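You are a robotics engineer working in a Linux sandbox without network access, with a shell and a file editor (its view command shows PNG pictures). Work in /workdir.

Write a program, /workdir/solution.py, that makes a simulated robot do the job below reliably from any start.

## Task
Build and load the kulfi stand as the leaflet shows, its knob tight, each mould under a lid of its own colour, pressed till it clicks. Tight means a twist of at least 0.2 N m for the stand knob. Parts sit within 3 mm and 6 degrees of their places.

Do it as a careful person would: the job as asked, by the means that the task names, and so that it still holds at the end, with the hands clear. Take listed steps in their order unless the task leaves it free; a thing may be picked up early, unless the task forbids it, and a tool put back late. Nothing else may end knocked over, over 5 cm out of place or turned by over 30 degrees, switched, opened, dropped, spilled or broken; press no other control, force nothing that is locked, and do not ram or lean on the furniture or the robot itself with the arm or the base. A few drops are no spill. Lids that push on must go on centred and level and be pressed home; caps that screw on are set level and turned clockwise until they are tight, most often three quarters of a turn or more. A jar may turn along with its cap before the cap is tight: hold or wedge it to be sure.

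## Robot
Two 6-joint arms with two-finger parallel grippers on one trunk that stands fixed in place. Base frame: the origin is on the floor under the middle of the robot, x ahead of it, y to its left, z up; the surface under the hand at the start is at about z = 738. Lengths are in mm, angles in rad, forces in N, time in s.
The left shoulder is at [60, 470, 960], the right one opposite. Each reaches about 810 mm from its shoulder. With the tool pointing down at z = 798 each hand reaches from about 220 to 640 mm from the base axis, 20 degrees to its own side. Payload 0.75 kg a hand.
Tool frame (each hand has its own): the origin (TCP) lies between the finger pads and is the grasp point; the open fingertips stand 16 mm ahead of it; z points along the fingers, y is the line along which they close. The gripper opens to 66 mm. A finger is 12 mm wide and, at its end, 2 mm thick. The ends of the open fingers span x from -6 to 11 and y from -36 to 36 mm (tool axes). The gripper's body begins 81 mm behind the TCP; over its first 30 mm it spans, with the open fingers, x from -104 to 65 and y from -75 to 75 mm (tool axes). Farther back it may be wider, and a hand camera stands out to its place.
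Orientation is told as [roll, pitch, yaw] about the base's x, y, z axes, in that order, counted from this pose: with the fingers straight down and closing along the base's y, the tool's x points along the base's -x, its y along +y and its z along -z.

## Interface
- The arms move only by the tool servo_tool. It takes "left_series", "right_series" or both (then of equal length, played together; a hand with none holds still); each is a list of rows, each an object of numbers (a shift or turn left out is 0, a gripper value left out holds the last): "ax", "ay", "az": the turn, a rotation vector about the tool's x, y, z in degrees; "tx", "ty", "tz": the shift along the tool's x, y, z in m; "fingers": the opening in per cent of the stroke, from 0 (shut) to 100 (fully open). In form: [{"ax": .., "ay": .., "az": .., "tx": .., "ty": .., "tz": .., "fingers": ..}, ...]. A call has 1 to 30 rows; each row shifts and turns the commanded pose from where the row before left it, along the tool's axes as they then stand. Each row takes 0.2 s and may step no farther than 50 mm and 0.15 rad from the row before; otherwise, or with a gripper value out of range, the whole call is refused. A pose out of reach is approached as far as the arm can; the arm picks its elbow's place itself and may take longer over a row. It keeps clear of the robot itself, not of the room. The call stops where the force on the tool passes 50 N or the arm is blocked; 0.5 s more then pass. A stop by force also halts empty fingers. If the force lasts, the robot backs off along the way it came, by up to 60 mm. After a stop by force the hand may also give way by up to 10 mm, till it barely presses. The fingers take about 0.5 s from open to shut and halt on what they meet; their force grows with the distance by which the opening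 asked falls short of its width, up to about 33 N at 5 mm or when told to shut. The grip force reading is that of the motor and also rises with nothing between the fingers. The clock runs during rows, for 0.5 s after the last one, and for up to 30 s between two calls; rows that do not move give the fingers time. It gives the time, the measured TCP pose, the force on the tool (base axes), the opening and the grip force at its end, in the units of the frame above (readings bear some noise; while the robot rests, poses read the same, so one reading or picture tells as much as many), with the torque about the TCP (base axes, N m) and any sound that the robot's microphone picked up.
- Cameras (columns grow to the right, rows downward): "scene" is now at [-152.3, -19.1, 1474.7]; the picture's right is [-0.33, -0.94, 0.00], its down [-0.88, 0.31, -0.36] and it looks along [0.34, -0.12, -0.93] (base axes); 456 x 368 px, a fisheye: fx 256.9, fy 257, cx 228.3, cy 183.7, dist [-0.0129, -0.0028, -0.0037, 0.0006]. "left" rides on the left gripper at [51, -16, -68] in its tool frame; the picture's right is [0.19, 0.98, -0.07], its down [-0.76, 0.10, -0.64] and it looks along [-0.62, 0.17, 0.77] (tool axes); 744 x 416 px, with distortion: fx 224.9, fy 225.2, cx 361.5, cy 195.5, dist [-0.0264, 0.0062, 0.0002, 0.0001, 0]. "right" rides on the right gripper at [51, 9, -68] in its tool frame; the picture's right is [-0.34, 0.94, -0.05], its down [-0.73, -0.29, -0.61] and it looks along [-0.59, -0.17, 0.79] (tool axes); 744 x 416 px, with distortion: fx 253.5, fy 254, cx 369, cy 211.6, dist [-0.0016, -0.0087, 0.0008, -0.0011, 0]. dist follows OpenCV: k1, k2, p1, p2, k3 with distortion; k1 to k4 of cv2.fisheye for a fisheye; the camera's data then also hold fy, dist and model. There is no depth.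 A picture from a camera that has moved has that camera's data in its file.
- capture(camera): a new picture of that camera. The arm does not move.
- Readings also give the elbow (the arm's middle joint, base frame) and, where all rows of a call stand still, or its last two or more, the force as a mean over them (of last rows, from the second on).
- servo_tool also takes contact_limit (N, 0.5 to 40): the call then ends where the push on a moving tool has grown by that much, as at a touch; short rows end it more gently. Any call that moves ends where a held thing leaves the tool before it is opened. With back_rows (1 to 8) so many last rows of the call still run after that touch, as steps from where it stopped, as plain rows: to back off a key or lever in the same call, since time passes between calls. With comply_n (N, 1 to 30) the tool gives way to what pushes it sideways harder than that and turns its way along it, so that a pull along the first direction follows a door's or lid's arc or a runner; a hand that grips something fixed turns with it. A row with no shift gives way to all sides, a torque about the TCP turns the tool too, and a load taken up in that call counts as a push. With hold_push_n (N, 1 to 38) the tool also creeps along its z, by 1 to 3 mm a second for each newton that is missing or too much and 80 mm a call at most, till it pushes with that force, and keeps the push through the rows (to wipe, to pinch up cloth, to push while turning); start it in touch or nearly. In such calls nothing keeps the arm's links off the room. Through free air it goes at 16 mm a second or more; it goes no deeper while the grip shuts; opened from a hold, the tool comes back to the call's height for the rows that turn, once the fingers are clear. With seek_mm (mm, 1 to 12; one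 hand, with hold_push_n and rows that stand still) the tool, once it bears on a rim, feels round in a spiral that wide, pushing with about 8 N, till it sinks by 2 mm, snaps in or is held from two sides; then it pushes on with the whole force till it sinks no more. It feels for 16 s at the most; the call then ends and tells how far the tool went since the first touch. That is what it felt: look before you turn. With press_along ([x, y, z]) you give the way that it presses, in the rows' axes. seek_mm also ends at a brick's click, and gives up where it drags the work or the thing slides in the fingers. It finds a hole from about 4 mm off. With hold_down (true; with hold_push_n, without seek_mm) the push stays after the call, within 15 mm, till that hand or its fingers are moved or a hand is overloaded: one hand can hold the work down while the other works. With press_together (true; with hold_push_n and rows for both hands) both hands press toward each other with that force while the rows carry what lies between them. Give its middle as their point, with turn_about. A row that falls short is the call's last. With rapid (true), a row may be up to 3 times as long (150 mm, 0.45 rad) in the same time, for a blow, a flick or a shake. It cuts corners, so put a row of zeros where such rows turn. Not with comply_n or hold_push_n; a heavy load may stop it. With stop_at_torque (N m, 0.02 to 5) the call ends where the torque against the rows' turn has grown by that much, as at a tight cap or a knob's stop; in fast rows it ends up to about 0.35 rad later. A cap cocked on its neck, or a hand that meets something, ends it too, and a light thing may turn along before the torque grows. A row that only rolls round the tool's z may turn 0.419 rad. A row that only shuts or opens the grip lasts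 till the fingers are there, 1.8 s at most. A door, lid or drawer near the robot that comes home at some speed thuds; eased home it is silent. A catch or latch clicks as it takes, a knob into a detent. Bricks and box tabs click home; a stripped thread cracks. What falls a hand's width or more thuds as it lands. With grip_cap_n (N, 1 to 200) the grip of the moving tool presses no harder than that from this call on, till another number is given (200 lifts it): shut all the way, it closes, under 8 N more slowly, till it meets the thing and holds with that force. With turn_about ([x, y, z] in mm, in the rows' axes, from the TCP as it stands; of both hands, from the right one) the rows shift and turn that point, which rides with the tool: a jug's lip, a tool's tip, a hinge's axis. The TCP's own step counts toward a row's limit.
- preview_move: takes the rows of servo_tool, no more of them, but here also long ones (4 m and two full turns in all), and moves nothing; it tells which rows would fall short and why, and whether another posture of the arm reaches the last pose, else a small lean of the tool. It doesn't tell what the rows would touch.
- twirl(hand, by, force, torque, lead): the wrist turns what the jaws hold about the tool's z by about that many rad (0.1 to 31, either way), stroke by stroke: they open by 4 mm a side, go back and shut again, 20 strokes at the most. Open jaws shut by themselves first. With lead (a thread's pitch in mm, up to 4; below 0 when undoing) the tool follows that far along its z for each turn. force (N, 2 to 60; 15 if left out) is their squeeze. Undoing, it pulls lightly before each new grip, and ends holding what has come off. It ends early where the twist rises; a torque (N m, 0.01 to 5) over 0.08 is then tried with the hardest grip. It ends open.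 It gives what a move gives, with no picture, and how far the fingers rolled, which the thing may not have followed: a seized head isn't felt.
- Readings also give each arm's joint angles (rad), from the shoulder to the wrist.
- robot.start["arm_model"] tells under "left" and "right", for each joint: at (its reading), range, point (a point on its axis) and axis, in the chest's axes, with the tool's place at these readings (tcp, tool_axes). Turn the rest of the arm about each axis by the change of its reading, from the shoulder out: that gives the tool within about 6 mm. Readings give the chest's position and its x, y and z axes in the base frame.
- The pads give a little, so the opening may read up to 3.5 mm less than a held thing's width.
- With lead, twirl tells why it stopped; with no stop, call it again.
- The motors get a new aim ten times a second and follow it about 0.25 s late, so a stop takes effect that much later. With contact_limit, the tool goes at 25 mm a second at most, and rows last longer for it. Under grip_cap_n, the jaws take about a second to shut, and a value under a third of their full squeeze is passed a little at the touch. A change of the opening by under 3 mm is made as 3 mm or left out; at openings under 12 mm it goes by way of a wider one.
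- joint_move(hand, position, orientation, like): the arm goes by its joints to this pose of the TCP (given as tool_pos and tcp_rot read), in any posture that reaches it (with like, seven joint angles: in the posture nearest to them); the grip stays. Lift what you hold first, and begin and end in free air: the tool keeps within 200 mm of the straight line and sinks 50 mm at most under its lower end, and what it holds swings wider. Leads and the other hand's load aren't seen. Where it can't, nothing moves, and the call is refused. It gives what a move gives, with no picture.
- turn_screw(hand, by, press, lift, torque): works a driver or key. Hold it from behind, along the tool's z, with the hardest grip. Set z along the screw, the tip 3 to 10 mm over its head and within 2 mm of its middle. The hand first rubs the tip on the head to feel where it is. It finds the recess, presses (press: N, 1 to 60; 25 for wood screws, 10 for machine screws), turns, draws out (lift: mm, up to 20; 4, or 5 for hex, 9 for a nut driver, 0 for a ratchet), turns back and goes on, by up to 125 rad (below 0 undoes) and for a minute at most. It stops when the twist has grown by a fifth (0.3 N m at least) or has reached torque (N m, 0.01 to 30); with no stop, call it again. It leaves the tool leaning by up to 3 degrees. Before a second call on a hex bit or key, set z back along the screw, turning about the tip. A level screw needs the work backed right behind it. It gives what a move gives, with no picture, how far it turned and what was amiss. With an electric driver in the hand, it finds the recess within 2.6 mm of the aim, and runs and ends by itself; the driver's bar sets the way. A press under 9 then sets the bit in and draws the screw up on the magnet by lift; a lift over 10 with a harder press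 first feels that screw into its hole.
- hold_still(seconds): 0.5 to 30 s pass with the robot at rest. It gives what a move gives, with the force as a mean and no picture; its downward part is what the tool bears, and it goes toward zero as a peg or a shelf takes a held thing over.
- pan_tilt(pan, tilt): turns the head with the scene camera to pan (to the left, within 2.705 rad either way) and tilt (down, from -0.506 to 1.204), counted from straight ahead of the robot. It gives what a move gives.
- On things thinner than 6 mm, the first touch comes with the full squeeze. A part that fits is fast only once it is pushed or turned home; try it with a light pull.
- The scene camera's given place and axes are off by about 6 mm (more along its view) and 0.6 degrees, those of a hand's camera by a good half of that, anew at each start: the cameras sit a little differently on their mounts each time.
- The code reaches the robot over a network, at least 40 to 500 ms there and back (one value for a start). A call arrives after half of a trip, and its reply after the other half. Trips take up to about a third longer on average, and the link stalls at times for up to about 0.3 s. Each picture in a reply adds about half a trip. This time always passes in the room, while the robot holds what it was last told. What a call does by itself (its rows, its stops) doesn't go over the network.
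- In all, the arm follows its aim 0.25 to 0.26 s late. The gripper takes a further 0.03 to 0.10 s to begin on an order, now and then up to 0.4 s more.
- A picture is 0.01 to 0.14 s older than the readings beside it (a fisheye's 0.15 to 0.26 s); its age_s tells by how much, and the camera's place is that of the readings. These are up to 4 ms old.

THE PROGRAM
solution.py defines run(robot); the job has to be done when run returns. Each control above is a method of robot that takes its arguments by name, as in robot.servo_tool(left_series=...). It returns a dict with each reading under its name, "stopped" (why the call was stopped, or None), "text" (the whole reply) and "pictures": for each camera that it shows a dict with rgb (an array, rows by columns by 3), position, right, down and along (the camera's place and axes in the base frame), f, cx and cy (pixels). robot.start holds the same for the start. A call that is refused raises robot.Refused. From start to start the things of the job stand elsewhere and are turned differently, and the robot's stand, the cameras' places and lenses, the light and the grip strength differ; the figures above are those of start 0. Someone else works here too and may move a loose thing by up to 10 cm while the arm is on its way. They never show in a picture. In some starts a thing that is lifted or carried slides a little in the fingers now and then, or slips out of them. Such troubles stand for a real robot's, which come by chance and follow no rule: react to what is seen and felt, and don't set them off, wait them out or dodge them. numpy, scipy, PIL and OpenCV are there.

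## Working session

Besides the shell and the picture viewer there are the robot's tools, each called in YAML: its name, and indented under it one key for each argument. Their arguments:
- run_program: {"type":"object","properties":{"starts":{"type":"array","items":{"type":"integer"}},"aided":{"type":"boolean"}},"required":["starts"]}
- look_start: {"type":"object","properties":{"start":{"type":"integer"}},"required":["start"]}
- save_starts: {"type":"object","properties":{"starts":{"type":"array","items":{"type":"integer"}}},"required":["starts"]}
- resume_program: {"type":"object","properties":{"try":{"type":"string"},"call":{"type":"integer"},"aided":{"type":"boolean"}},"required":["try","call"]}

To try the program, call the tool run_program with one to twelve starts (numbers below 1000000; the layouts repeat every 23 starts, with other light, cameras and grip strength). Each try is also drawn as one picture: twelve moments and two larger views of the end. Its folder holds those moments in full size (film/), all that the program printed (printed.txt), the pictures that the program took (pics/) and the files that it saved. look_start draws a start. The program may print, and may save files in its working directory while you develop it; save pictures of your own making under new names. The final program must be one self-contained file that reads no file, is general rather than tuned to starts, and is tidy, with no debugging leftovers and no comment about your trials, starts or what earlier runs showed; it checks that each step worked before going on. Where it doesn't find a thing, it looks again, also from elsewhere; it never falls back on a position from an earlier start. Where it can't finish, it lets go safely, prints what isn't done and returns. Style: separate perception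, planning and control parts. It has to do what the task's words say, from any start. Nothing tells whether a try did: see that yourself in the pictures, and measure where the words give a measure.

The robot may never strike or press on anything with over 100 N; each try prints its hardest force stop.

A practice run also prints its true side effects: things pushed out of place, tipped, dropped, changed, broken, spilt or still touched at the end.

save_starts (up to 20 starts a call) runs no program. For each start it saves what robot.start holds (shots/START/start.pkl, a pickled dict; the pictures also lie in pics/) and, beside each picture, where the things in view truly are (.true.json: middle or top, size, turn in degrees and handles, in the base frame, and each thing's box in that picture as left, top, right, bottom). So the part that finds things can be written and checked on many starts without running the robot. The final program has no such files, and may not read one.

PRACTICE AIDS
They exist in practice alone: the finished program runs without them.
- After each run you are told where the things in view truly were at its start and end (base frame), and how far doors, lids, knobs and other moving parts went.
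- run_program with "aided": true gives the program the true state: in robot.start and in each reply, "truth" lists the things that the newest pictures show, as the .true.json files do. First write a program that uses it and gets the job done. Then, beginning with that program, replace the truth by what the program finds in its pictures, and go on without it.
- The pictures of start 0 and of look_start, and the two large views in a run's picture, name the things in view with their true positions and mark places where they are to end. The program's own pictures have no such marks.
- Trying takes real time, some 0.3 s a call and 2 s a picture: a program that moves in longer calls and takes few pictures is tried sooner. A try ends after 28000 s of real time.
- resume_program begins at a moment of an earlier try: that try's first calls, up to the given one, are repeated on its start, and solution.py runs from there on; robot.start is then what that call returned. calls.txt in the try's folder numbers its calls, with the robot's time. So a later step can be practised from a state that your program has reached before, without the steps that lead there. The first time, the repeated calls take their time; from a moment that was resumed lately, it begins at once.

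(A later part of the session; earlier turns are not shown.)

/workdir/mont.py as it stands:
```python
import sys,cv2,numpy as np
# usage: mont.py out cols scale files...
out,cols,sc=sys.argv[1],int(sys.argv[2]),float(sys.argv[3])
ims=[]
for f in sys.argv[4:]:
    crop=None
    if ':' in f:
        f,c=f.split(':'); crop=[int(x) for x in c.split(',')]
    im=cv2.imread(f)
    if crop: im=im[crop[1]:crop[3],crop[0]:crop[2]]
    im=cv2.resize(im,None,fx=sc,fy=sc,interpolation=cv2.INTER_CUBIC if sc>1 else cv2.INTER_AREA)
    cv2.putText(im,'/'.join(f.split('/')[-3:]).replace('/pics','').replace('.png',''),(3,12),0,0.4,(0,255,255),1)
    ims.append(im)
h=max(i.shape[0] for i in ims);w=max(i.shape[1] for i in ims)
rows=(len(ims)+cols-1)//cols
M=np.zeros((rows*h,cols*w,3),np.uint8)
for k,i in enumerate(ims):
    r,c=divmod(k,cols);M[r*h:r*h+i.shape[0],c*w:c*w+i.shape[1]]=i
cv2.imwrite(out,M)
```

View /workdir/v/a.png

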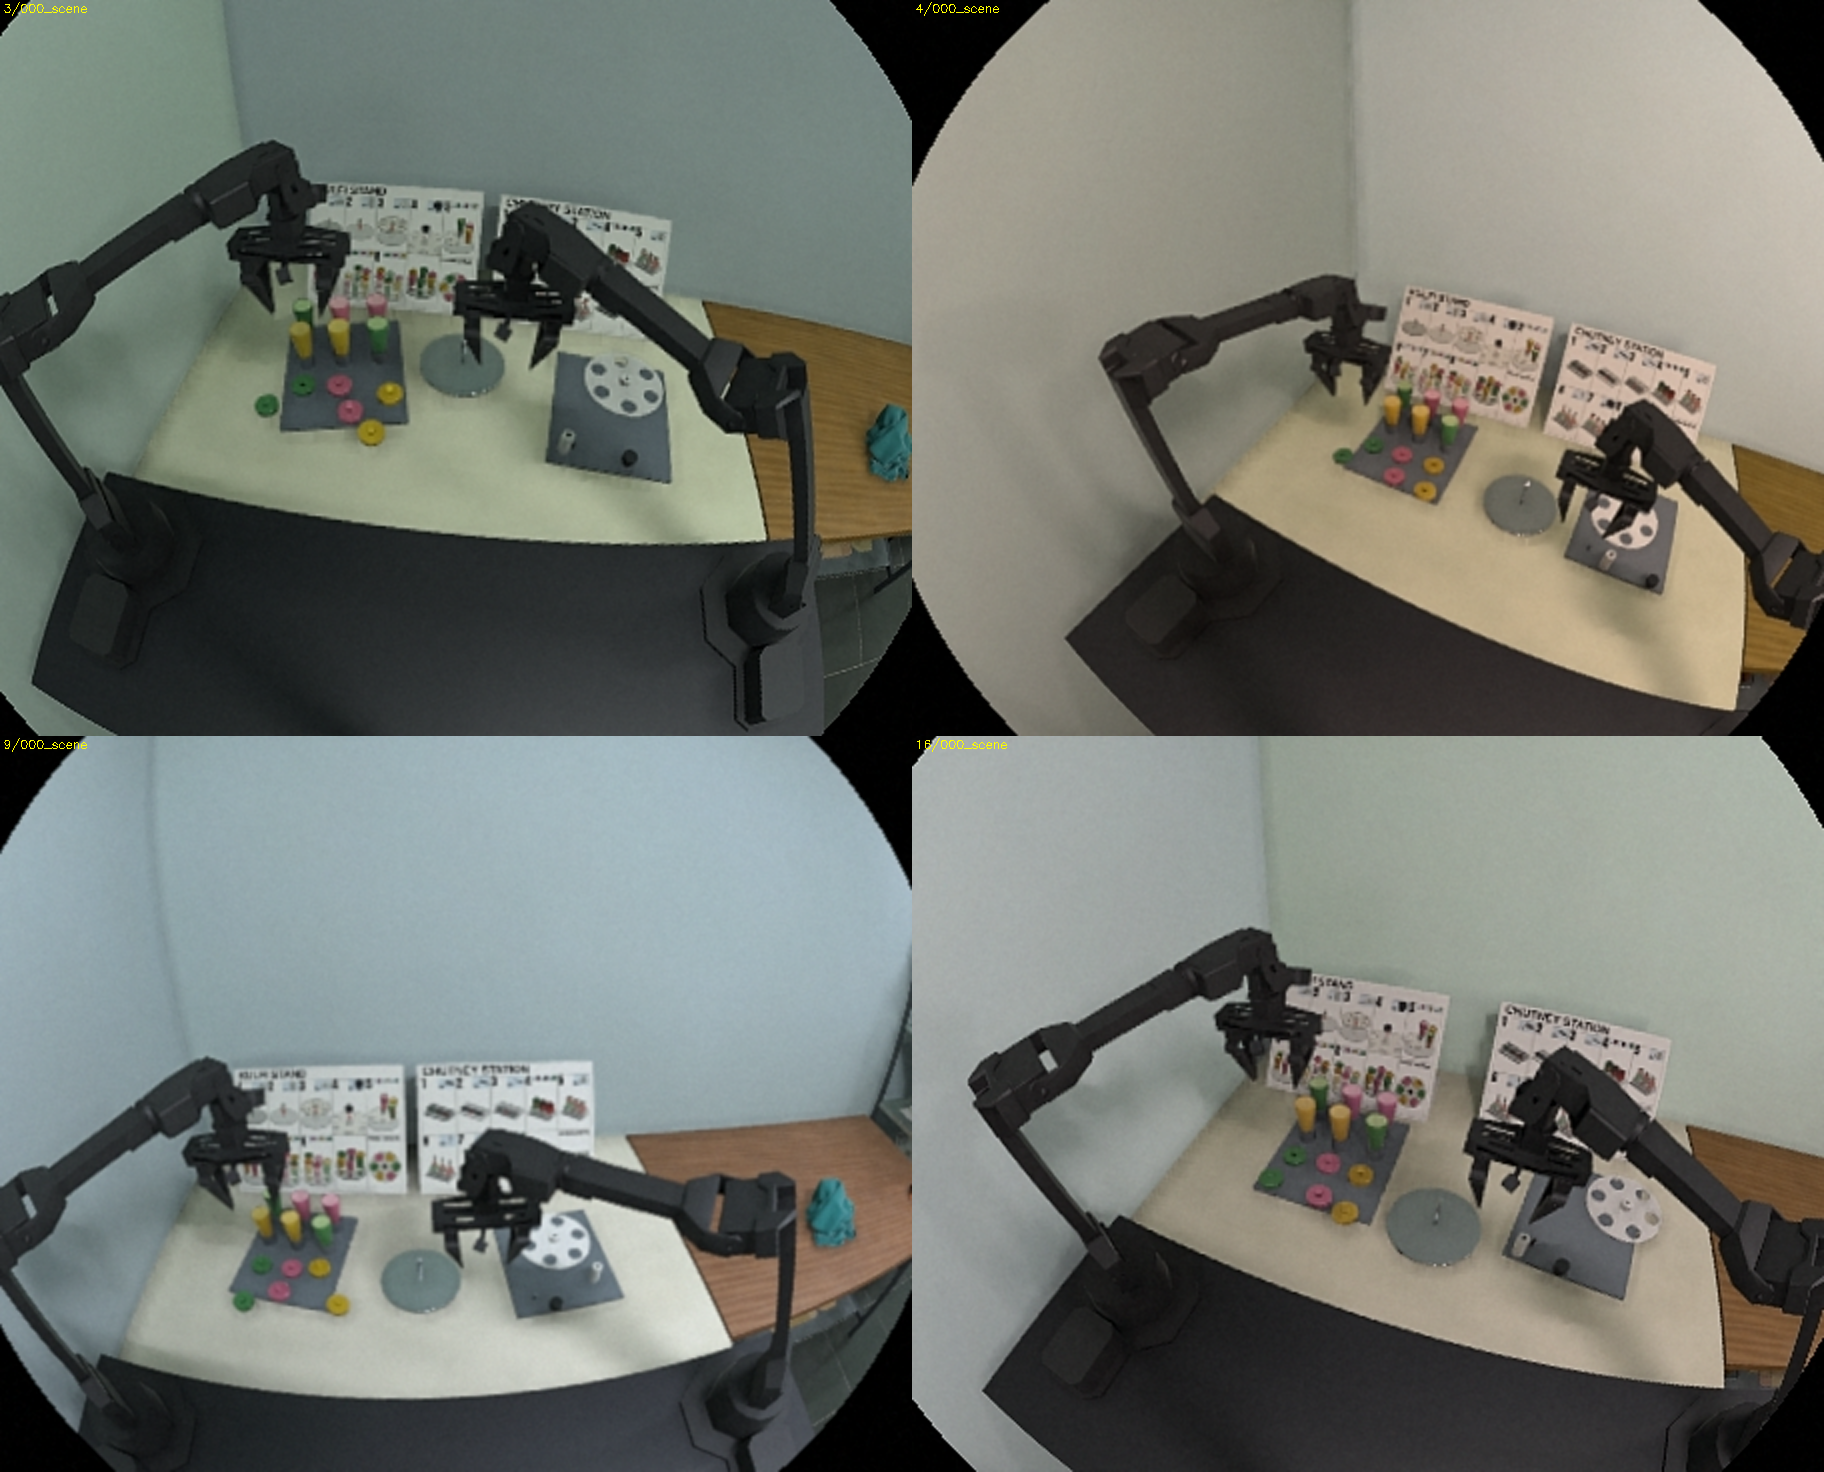

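View /workdir/v/b.png

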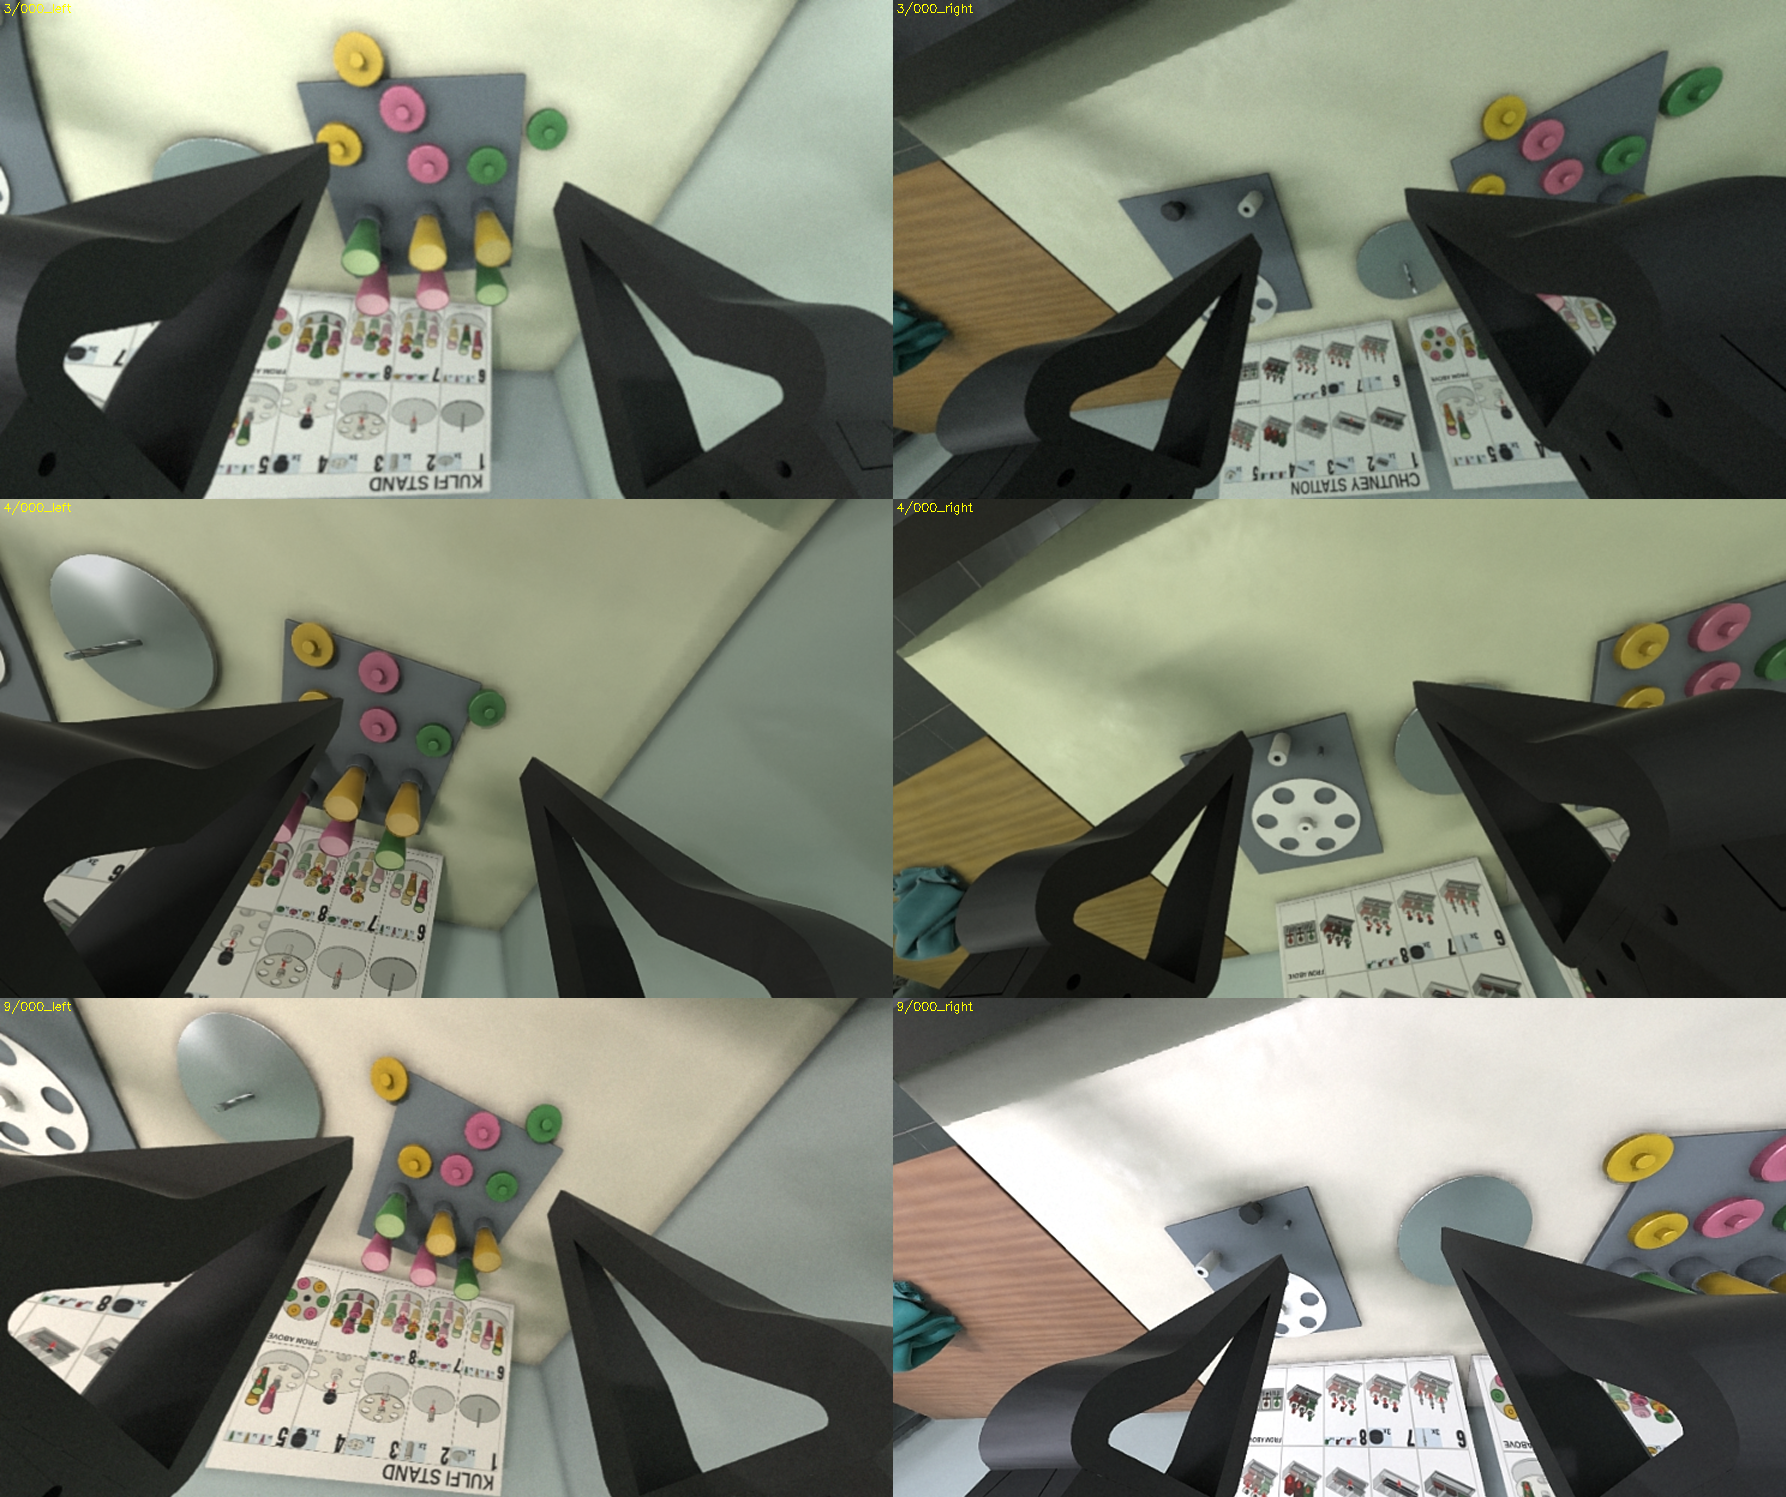

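```bash
cd /workdir; mkdir -p dev; cat > dev/lib0.py <<'E'
import numpy as np, cv2, pickle, time
from scipy.spatial.transform import Rotation as Rot
R0=np.diag([-1.,1,-1])
def rpy2R(r): return Rot.from_euler('xyz',r).as_matrix()@R0
def R2rpy(R): return Rot.from_matrix(R@R0).as_euler('xyz')
def ori(yaw=0,pitch=0,roll=0): return rpy2R(np.radians([roll,pitch,yaw]))
LOG=[]
class Bot:
    def __init__(s,robot):
        s.r=robot; s.last=robot.start; s.cmd={h:s.pose(h) for h in('left','right')}
    def pose(s,h): return np.array(s.last[h+'_tool_pos']),rpy2R(s.last[h+'_tcp_rot'])
    def call(s,name,tag='',**k):
        r=getattr(s.r,name)(**k)
        if 'left_tool_pos' in r: s.last=r
        LOG.append(dict(name=name,tag=tag,args=k,reply=dict(r),state={a:b for a,b in s.last.items() if a!='pictures'},cmd=dict(s.cmd)))
        return r
    def rows(s,p0,Ra,p,R,step=40,ang=0.13,n=None):
        rv=Rot.from_matrix(Ra.T@R).as_rotvec()
        if n is None: n=int(max(1,np.ceil(np.linalg.norm(p-p0)/step),np.ceil(np.linalg.norm(rv)/ang)))
        out=[];Rc=Ra
        for i in range(n):
            t=Rc.T@(p-p0)/n/1000; a=np.degrees(rv/n)
            out.append(dict(tx=float(t[0]),ty=float(t[1]),tz=float(t[2]),ax=float(a[0]),ay=float(a[1]),az=float(a[2])))
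            Rc=Rc@Rot.from_rotvec(rv/n).as_matrix()
        return out
    def go(s,h,p,R,fingers=None,step=40,rest=0,verbose=True,**k):
        p=np.array(p,float)
        rows=s.rows(*s.cmd[h],p,R,step)+[{} for _ in range(rest)]
        if fingers is not None: rows[0]['fingers']=fingers
        for i in range(0,len(rows),30):
            r=s.call('servo_tool',**{h+'_series':rows[i:i+30]},**k)
        s.cmd[h]=(p,R)
        q,Q=s.pose(h)
        if verbose: print('go',h,p.round(1),'err',(q-p).round(1),np.degrees(Rot.from_matrix(Q@R.T).as_rotvec()).round(1),'F',r[h+'_contact_force'],r['stopped'],list(r.get('pictures',{})),r['time'])
        return r
    def cap(s,c,tag=''):
        return s.call('capture',tag=tag,camera=c)
def save():
    pickle.dump(LOG,open('log.pkl','wb'))
E
cat > dev/e1.py <<'E'
def run(robot):
    try: main(robot)
    finally: save()
def main(robot):
    b=Bot(robot)
    print([a for a in dir(robot) if not a.startswith('_')])
    print(robot.start.get('truth'))
    r=b.call('pan_tilt',pan=0.1,tilt=0.8); print(r['text'],list(r))
    r=b.go('right',[330,-400,1050],ori(0)); print(r['text'],list(r))
    r=b.go('right',[330,-400,1050],ori(0))
    r=b.go('right',[330,-400,1050],ori(0))
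    r=b.go('left',[300,520,1050],ori(0))
    r=b.cap('scene'); print(r['text'],list(r))
    for p,pit in [([560,250,1000],-20),([660,330,980],-30),([680,230,980],-30),([690,130,980],-30),([690,130,920],-15),([680,230,920],-15),([670,330,920],-15)]:
        b.go('left',p,ori(0,pit)); b.cap('left')
    b.go('left',[560,300,1000],ori(0))
    b.go('left',[500,266,900],ori(0)); b.cap('left')
    b.go('left',[426,256,830],ori(0)); b.cap('left')
    b.go('left',[350,400,1000],ori(0))
    for p in [[470,10,1000],[470,10,880],[415,-123,880],[415,-123,820],[620,-256,900],[630,-256,820],[630,-90,880],[640,-79,840]]:
        b.go('right',p,ori(0)); b.cap('right')
E
cat dev/lib0.py dev/e1.py > solution.py
```

```text
(no output)
```

run_program:
  starts: [0]
  aided: true

```text
start 0: the program ran to its end; ended at 42 s after 42 calls; force stops 0; side effects: none; picture: runs/004_start0/film.png
truly, at the start (base frame, mm): kulfi stand base middle [482.0, 10.0, 777.0], turned -87.0 degrees; spacer tube middle [664.0, -79.0, 759.0], turned -166.0 degrees; mould holder disc middle [641.0, -256.0, 754.0], turned 1.0 degrees; pistachio kulfi mould middle [613.0, 345.0, 791.0], turned 40.0 degrees; rose kulfi mould middle [631.0, 204.0, 791.0], turned -66.0 degrees; mango kulfi mould middle [556.0, 266.0, 791.0], turned -63.0 degrees; pistachio kulfi mould middle [565.0, 196.0, 791.0], turned -18.0 degrees; rose kulfi mould middle [622.0, 274.0, 791.0], turned -121.0 degrees; mango kulfi mould middle [548.0, 336.0, 791.0], turned -171.0 degrees; stand knob middle [415.0, -123.0, 750.0], turned -39.0 degrees; green mould lid middle [406.0, 421.0, 748.0], turned -169.0 degrees; pink mould lid middle [496.0, 254.0, 755.0], turned 100.0 degrees; yellow mould lid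 middle [503.0, 178.0, 755.0], turned 56.0 degrees; green mould lid middle [474.0, 319.0, 755.0], turned -90.0 degrees; pink mould lid middle [426.0, 256.0, 755.0], turned 102.0 degrees; yellow mould lid middle [441.0, 174.0, 755.0], turned -7.0 degrees
truly, at the end (base frame, mm): kulfi stand base middle [482.0, 10.0, 777.0], turned -87.0 degrees; spacer tube middle [664.0, -79.0, 759.0], turned -166.0 degrees; mould holder disc middle [641.0, -256.0, 754.0], turned 1.0 degrees; pistachio kulfi mould middle [613.0, 345.0, 791.0], turned 40.0 degrees; rose kulfi mould middle [631.0, 204.0, 791.0], turned -66.0 degrees; mango kulfi mould middle [556.0, 266.0, 791.0], turned -63.0 degrees; pistachio kulfi mould middle [565.0, 196.0, 791.0], turned -18.0 degrees; rose kulfi mould middle [622.0, 274.0, 791.0], turned -121.0 degrees; mango kulfi mould middle [548.0, 336.0, 791.0], turned -171.0 degrees; stand knob middle [415.0, -123.0, 750.0], turned -39.0 degrees; green mould lid middle [406.0, 421.0, 748.0], turned -169.0 degrees; pink mould lid middle [496.0, 254.0, 755.0], turned 100.0 degrees; yellow mould lid middle [503.0, 178.0, 755.0], turned 56.0 degrees; green mould lid middle [474.0, 319.0, 755.0], turned -90.0 degrees; pink mould lid middle [426.0, 256.0, 755.0], turned 102.0 degrees; yellow mould lid middle [441.0, 174.0, 755.0], turned -7.0 degrees
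'right_contact_force', 'right_moment', 'right_finger_gap', 'right_finger_force', 'right_joint angles', 'right_elbow', "right joints allow a turn about the tool's z of", 'chest position', 'chest axes', 'head pan, tilt', 'truth', 'pictures']
go right [ 330. -400. 1050.] err [ 1.8  1.  -2.7] [0.6 0.6 0.1] F [9.5, 3.5, 1.6] None [] 4.6
go right [ 330. -400. 1050.] err [ 1.8  1.  -2.7] [0.6 0.6 0.1] F [8.5, 3.3, 2.3] None [] 5.5
go left [ 300.  520. 1050.] err [ 1.6 -0.7 -1.2] [-0.5  0.7 -0.3] F [9.9, 0.8, 3.8] None [] 7.6
taken ['stopped', 'text', 'taken', 'truth', 'pictures']
go left [ 560.  250. 1000.] err [-2.9  3.3  2. ] [-0.1  0.3 -0. ] F [-12.9, 7.2, -5.1] None [] 10.6
go left [660. 330. 980.] err [-3.7  0.7  1.3] [-0.2  0.6  0. ] F [-16.3, 4.4, -3.0] None [] 12.5
go left [680. 230. 980.] err [-0.3  2.6  3.5] [-0.4 -0.1 -0.1] F [-17.0, 7.4, -4.1] None [] 14.1
go left [690. 130. 980.] err [ -9.7 100.1   1.1] [-0.3  0.2  0.3] F [-11.4, 4.8, -1.5] None [] 15.3
go left [690. 130. 920.] err [-11.1 100.3  59.1] [ -0.1 -14.3   0.4] F [-10.2, 5.4, -1.2] None [] 16.4
go left [680. 230. 920.] err [-8.9 96.3 35.1] [  0.3 -12.6   0.2] F [21.3, -6.7, 1.8] None [] 18.1
go left [670. 330. 920.] err [-10.7  96.5  30.9] [ -0.1 -12.2   0.1] F [20.6, -1.8, 0.2] None [] 19.8
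go left [ 560.  300. 1000.] err [-22.8  99.3   9.1] [  0.  -13.3   0.2] F [14.7, -1.3, 1.0] None [] 21.6
go left [500. 266. 900.] err [ 0.7 98.8 11. ] [ -0.1 -14.3   0.4] F [6.1, -0.6, 2.8] None [] 23.1
go left [426. 256. 830.] err [23.4 97.8  2. ] [ -0.4 -15.1   0.1] F [1.9, 1.3, 5.6] None [] 24.7
go left [ 350.  400. 1000.] err [-20.2  96.3 -34.1] [ -0.5 -13.9  -0.2] F [7.0, -0.2, -1.5] None [] 26.9
go right [ 470.   10. 1000.] err [-27.9 -83.2  15.5] [ 0.5 -0.1  0.1] F [-4.6, -4.4, -0.1] None [] 29.5
go right [470.  10. 880.] err [-28.2 -83.4   1. ] [-0.7  1.2 -0.3] F [12.7, 12.5, -0.3] None [] 31.4
go right [ 415. -123.  880.] err [-29.4 -79.4   1.5] [-0.5  1.2  0. ] F [9.8, 8.3, -3.1] None [] 33.1
go right [ 415. -123.  820.] err [-26.9 -78.4  18.5] [ 0.8 -0.5  0. ] F [1.4, 1.5, 4.3] None [] 34.5
go right [ 620. -256.  900.] err [-32.3 -79.6  11.8] [ 0.7  0.1 -0. ] F [-18.8, -4.3, -2.9] None [] 36.9
go right [ 630. -256.  820.] err [-28.2 -77.8  16.4] [ 0.8 -0.2  0.1] F [2.3, 0.9, 3.8] None [] 38.5
go right [630. -90. 880.] err [ -29.  -131.    -5.4] [0.6 0.1 0.1] F [-5.5, -2.8, 1.4] None [] 40.2
go right [640. -79. 840.] err [ -37.5 -140.4   28.1] [ 0.8 -0.2  0.1] F [-0.6, -1.1, 3.7] None [] 41.4
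```

```bash
cd /workdir; ls runs/004_start0 runs/004_start0/pics; head -c 600 runs/004_start0/printed.txt; echo; cut -c1-200 runs/004_start0/calls.txt | head -20; python3 - <<'E'
import pickle
L=pickle.load(open('runs/004_start0/log.pkl','rb'))
for i in [0,1,12,14,26,38,40]:
    print(i,L[i]['name'],L[i]['reply']['text'][:1500] if i in(1,12) else [l for l in L[i]['reply']['text'].split('\n') if not l.startswith(('left_','right_','chest','head'))]); print()
E
```

```text
runs/004_start0:
calls.txt
film
film.png
log.pkl
pics
printed.txt
solution.py

runs/004_start0/pics:
000_left.json
000_left.png
000_right.json
000_right.png
000_scene.json
000_scene.png
007_scene.json
007_scene.png
009_left.json
009_left.png
011_left.json
011_left.png
014_left.json
014_left.png
016_left.json
016_left.png
018_left.json
018_left.png
020_left.json
020_left.png
023_left.json
023_left.png
026_left.json
026_left.png
028_left.json
028_left.png
032_right.json
032_right.png
035_right.json
035_right.png
037_right.json
037_right.png
039_right.json
039_right.png
042_right.json
042_right.png
044_right.json
044_right.png
046_right.json
046_right.png
048_right.json
048_right.png
['Refused', 'start']
[{'name': 'kulfi stand base', 'centre': [482.0, 10.0, 777.0], 'size': [162.0, 162.0, 79.0], 'yaw': -87.0, 'tilt': 0, 'foot_top_z': [738.0, 817.0]}, {'name': 'spacer tube', 'centre': [664.0, -79.0, 759.0], 'size': [21.0, 21.0, 42.0], 'yaw': -166.0, 'tilt': 0, 'foot_top_z': [738.0, 780.0]}, {'name': 'mould holder disc', 'centre': [641.0, -256.0, 754.0], 'size': [162.0, 162.0, 17.0], 'yaw': 1.0, 'tilt': 0, 'foot_top_z': [745.0, 762.0]}, {'name': 'pistachio kulfi mould', 'centre': [613.0, 345.0, 791.0], 'size': [40.0, 40.0, 92.0], 'yaw': 40.0, 'tilt': 0, 'foot_top_z': [745.0, 
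1 1.4 s pan_tilt
2 3.7 s servo_tool
3 4.6 s servo_tool
4 5.5 s servo_tool
5 7.6 s servo_tool
6 7.8 s capture
7 10.6 s servo_tool
8 10.8 s capture
9 12.5 s servo_tool
10 12.7 s capture
11 14.1 s servo_tool
12 14.3 s capture
13 15.3 s servo_tool
14 15.5 s capture
15 16.4 s servo_tool
16 16.6 s capture
17 18.1 s servo_tool
18 18.3 s capture
19 19.8 s servo_tool
20 20.0 s capture
0 pan_tilt ['time: 1.4']

1 servo_tool time: 3.7
left_tool_pos: [380.3, 289.2, 1081.8]
left_tcp_rot: [0.007, 0.009, 0.0]
left_contact_force: [-2.4, 1.7, -1.5]
left_moment: [-0.03, 0.03, -0.02]
left_finger_gap: 66.0
left_finger_force: 0.1
left_joint angles: [0.515, 0.037, 0.0, 1.454, -0.002, 1.662, 0.513]
left_elbow: [121.9, 434.9, 1258.1]
right_tool_pos: [332.5, -397.8, 1047.1]
right_tcp_rot: [0.01, 0.008, 0.003]
right_contact_force: [9.3, 3.9, 1.9]
right_moment: [0.02, -0.25, 0.0]
right_finger_gap: 66.0
right_finger_force: 0.2
right_joint angles: [0.251, -0.25, 0.0, 1.881, 0.012, 1.517, 0.246]
right_elbow: [44.0, -474.1, 1265.0]
right joints allow a turn about the tool's z of: [2.793, -3.142]
chest position: [0.1, 0.1, 959.9]
chest axes: [[1.0, 0.0, 0.0], [0.0, 1.0, 0.0], [0.0, 0.0, 1.0]]
head pan, tilt: [0.099, 0.798]

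12 servo_tool time: 15.3
left_tool_pos: [680.3, 230.1, 981.1]
left_tcp_rot: [-0.007, -0.52, 0.009]
left_contact_force: [-11.4, 4.8, -1.5]
left_moment: [-0.17, -0.16, -0.05]
left_finger_gap: 66.0
left_finger_force: 0.0
left_joint angles: [0.431, 1.002, 0.0, 0.288, -0.209, 1.375, 0.426]
left_elbow: [319.1, 351.0, 1071.1]
left hand out of reach, approached as far as the arm can: row 1 (row 1: the arm is stretched; short by 31.0 mm and 0.0 rad)
right_tool_pos: [331.7, -399.1, 1047.4]
right_tcp_rot: [0.01, 0.01, 0.0]
right_contact_force: [9.2, 3.0, 1.1]
right_moment: [0.0, -0.28, -0.01]
right_finger_gap: 66.0
right_finger_force: 0.0
right_joint angles: [0.246, -0.251, 0.0, 1.883, 0.012, 1.518, 0.244]
right_elbow: [44.0, -474.1, 1265.0]
left joints allow a turn about the tool's z of: [3.491, -2.618]
chest position: [0.1, 0.1, 959.9]
chest axes: [[1.0, 0.0, 0.0], [0.0, 1.0, 0.0], [0.0, 0.0, 1.0]]
head pan, tilt: [0.099, 0.798]

14 servo_tool ['time: 16.4', 'left hand out of reach, approached as far as the arm can: row 1 (row 1: the arm is stretched; short by 17.0 mm and 0.07 rad)', "left joints allow a turn about the tool's z of: [3.491, -2.618]"]

26 servo_tool ['time: 29.5', 'right hand out of reach, approached as far as the arm can: row 9 (row 9: the arm is stretched; short by 9.0 mm and 0.0 rad)', "right joints allow a turn about the tool's z of: [2.094, -3.84]"]

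38 servo_tool ['time: 40.2', 'right hand out of reach, approached as far as the arm can: row 4 (row 4: the arm is stretched; short by 18.0 mm and 0.0 rad)', "right joints allow a turn about the tool's z of: [2.618, -3.491]"]

40 servo_tool ['time: 41.4', 'right hand out of reach, approached as far as the arm can: row 1 (row 1: joint 2 at its end (1 is at the shoulder); short by 11.0 mm and 0.0 rad)', "right joints allow a turn about the tool's z of: [2.618, -3.491]"]
```

View /workdir/runs/004_start0/film.png

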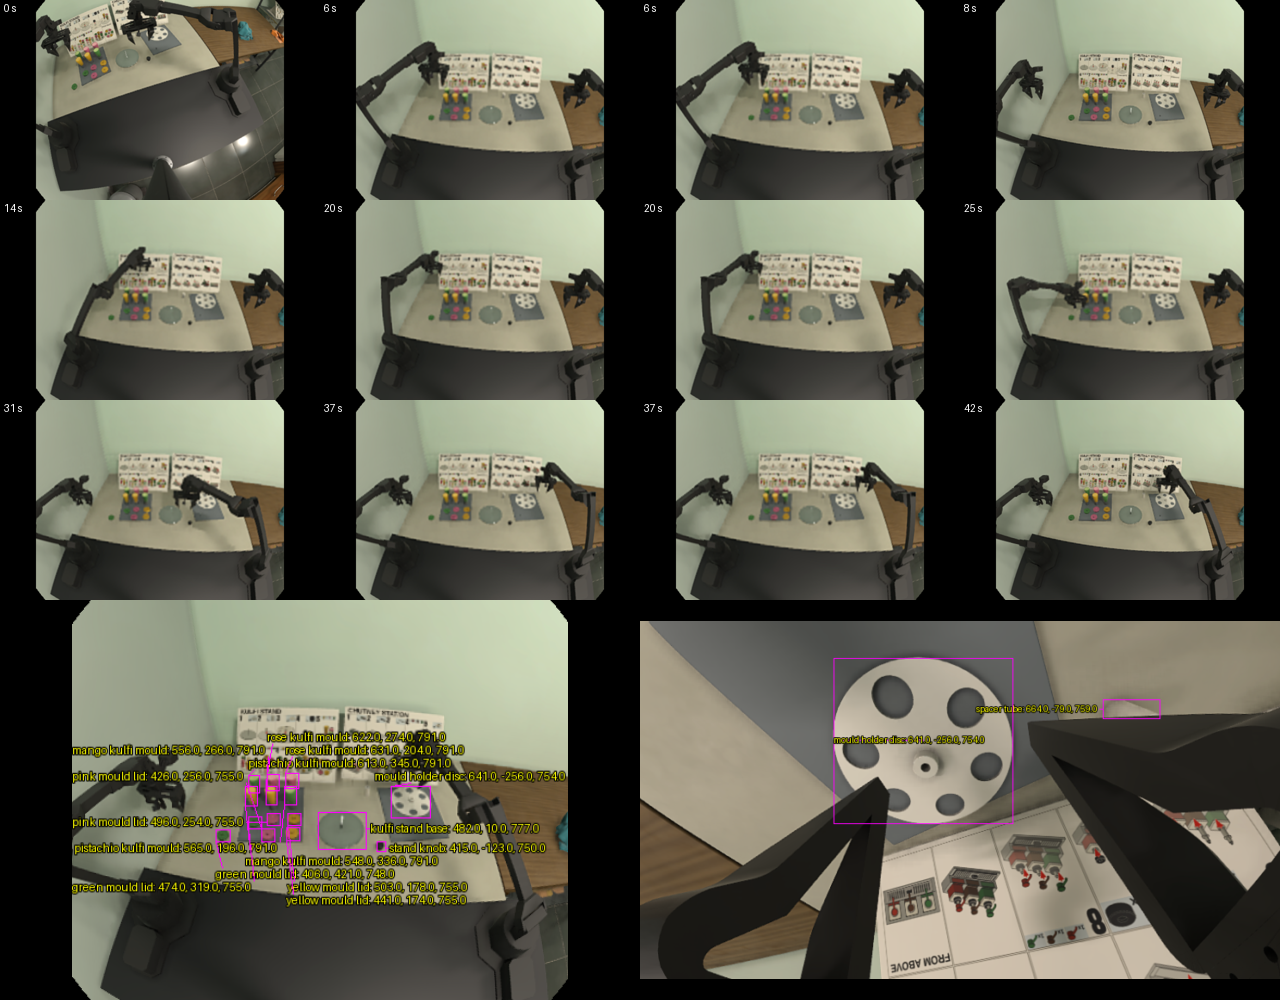

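```bash
cd /workdir; python3 - <<'E'
import cv2,numpy as np
ims=[cv2.resize(cv2.imread(f'runs/004_start0/pics/{n:03d}_left.png')[::-1,::-1][:,100:640],None,fx=1.7,fy=1.7,interpolation=cv2.INTER_CUBIC) for n in (9,11,14,20)]
cv2.imwrite('v/a.png',np.vstack([np.hstack(ims[:2]),np.hstack(ims[2:])]))
E
python3 mont.py v/b.png 1 5 runs/004_start0/pics/007_scene.png:120,90,360,270
```

```text
(no output)
```

View /workdir/v/a.png

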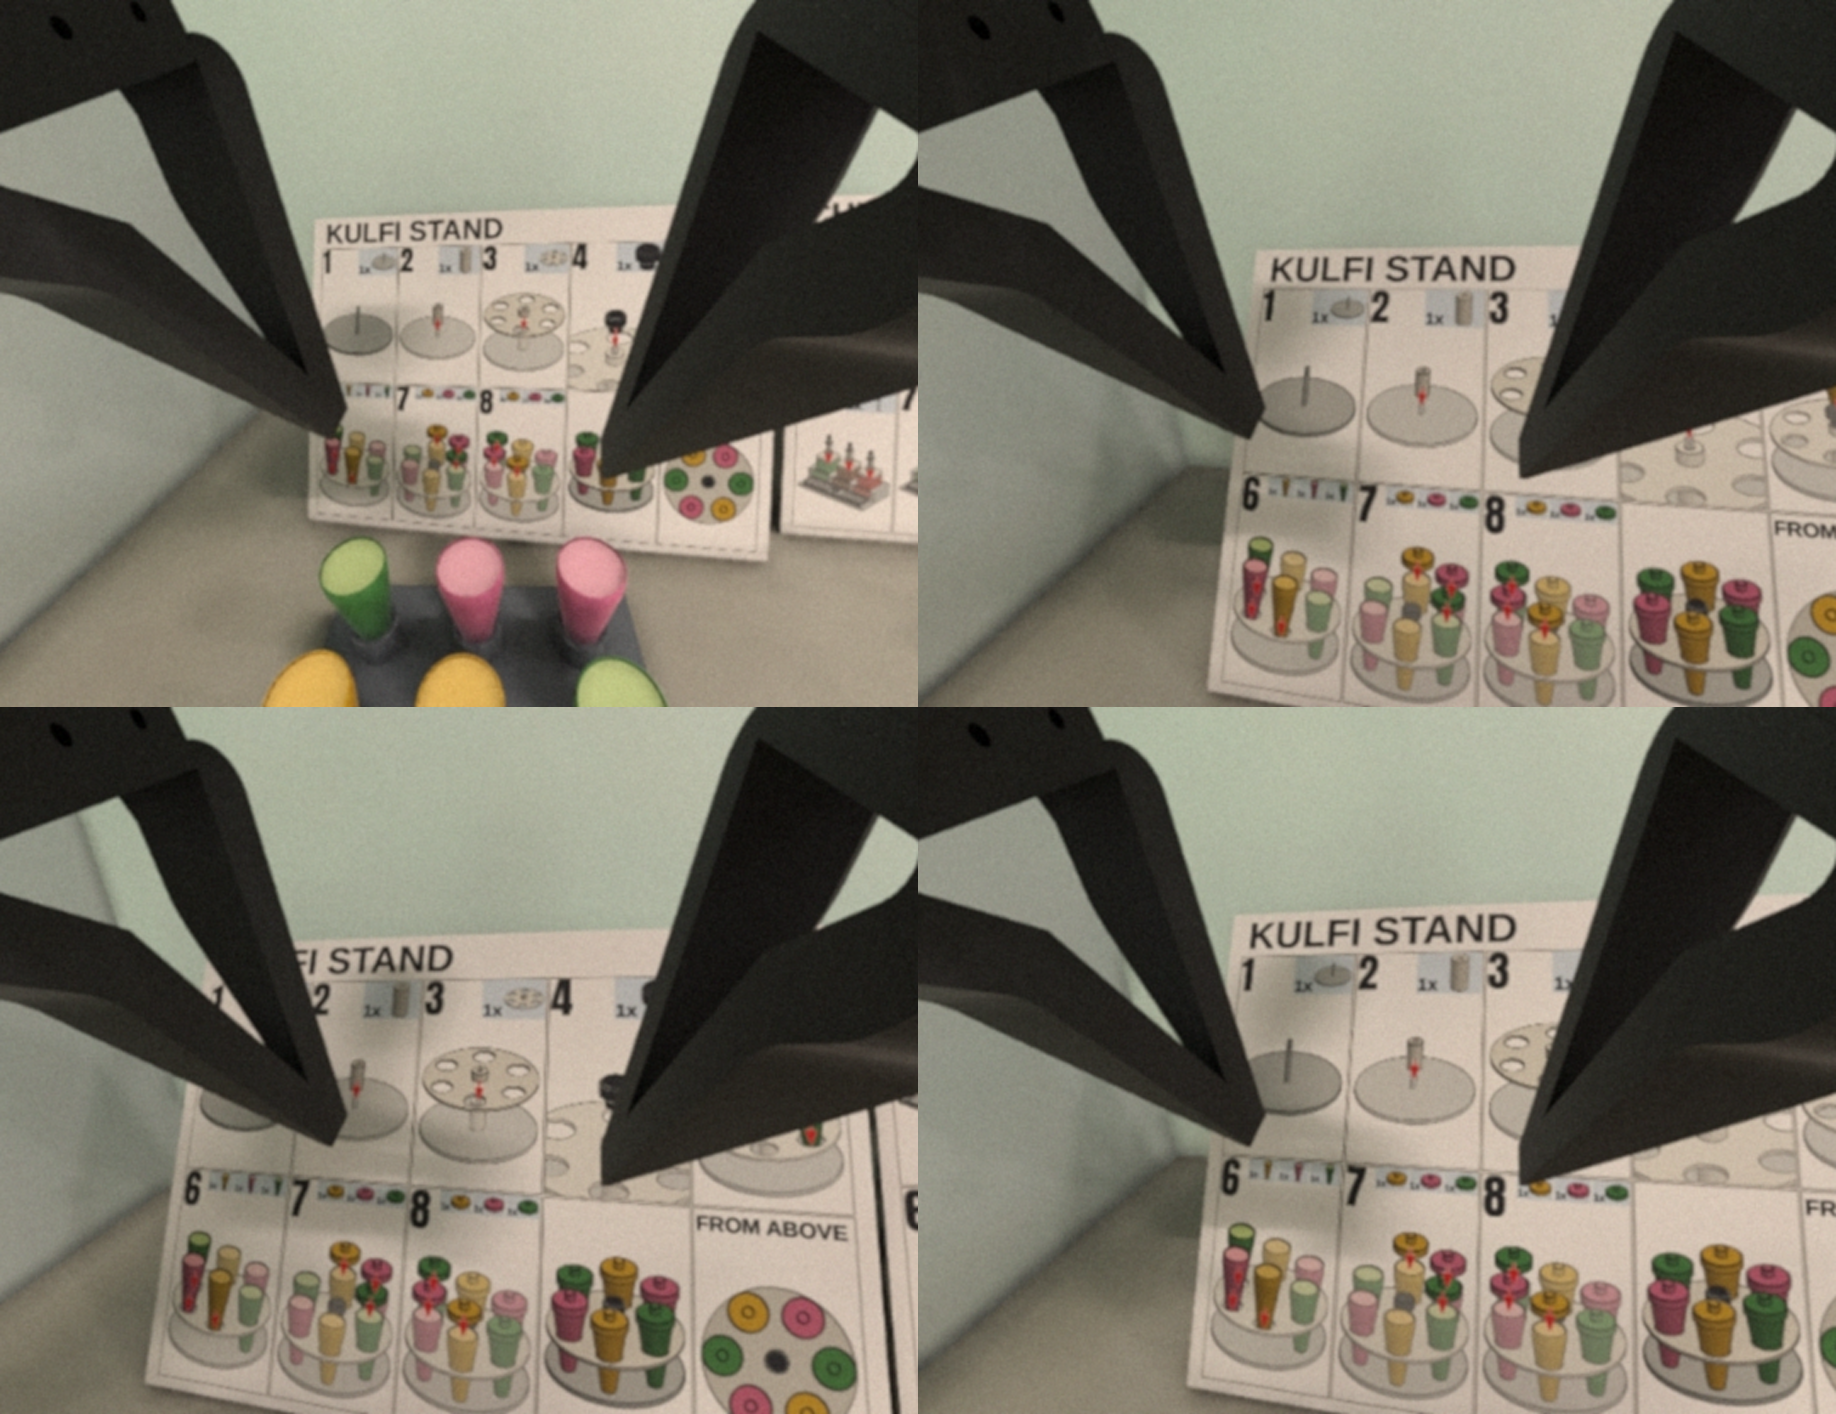

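View /workdir/v/b.png

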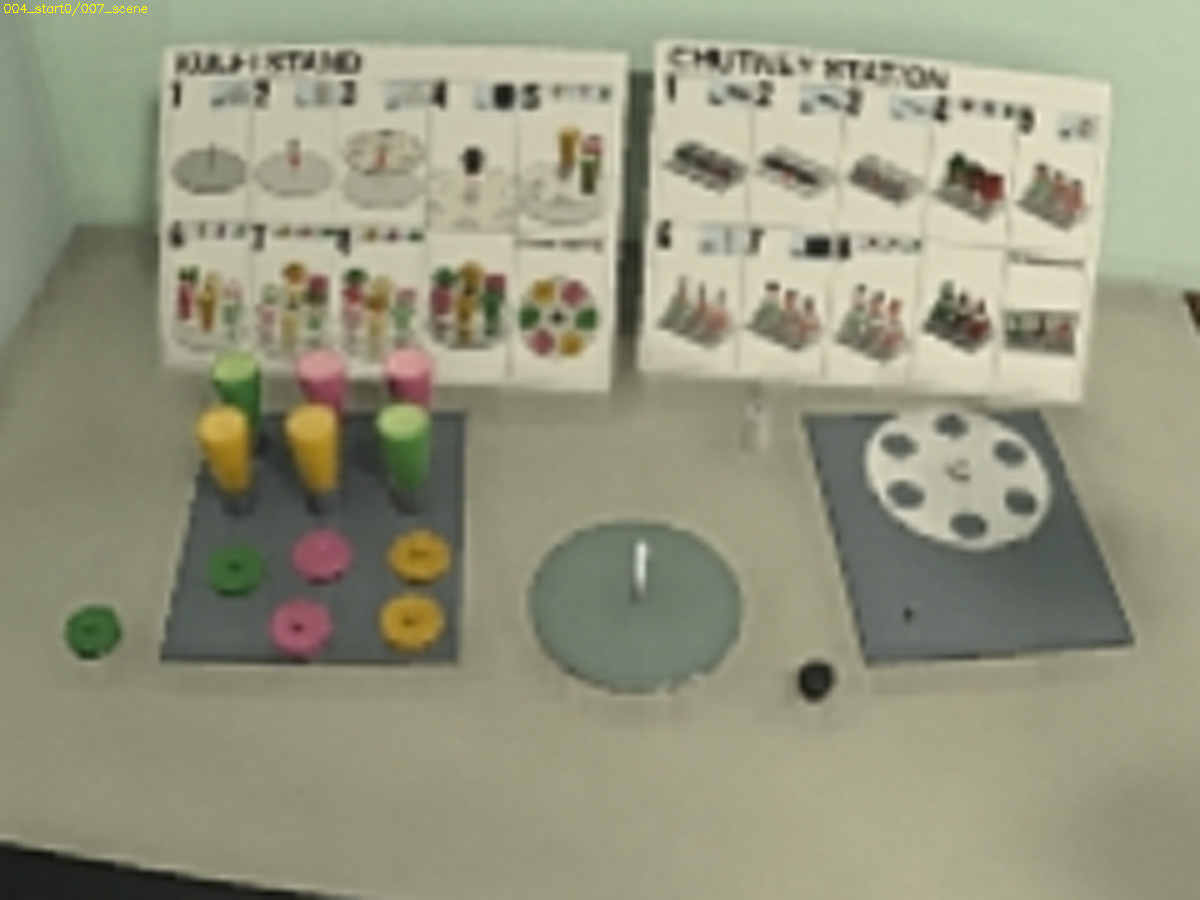

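```bash
cd /workdir; python3 mont.py v/a.png 2 1.2 runs/004_start0/pics/{032,035,039,044}_right.png runs/004_start0/pics/{026,028}_left.png
```

```text
(no output)
```

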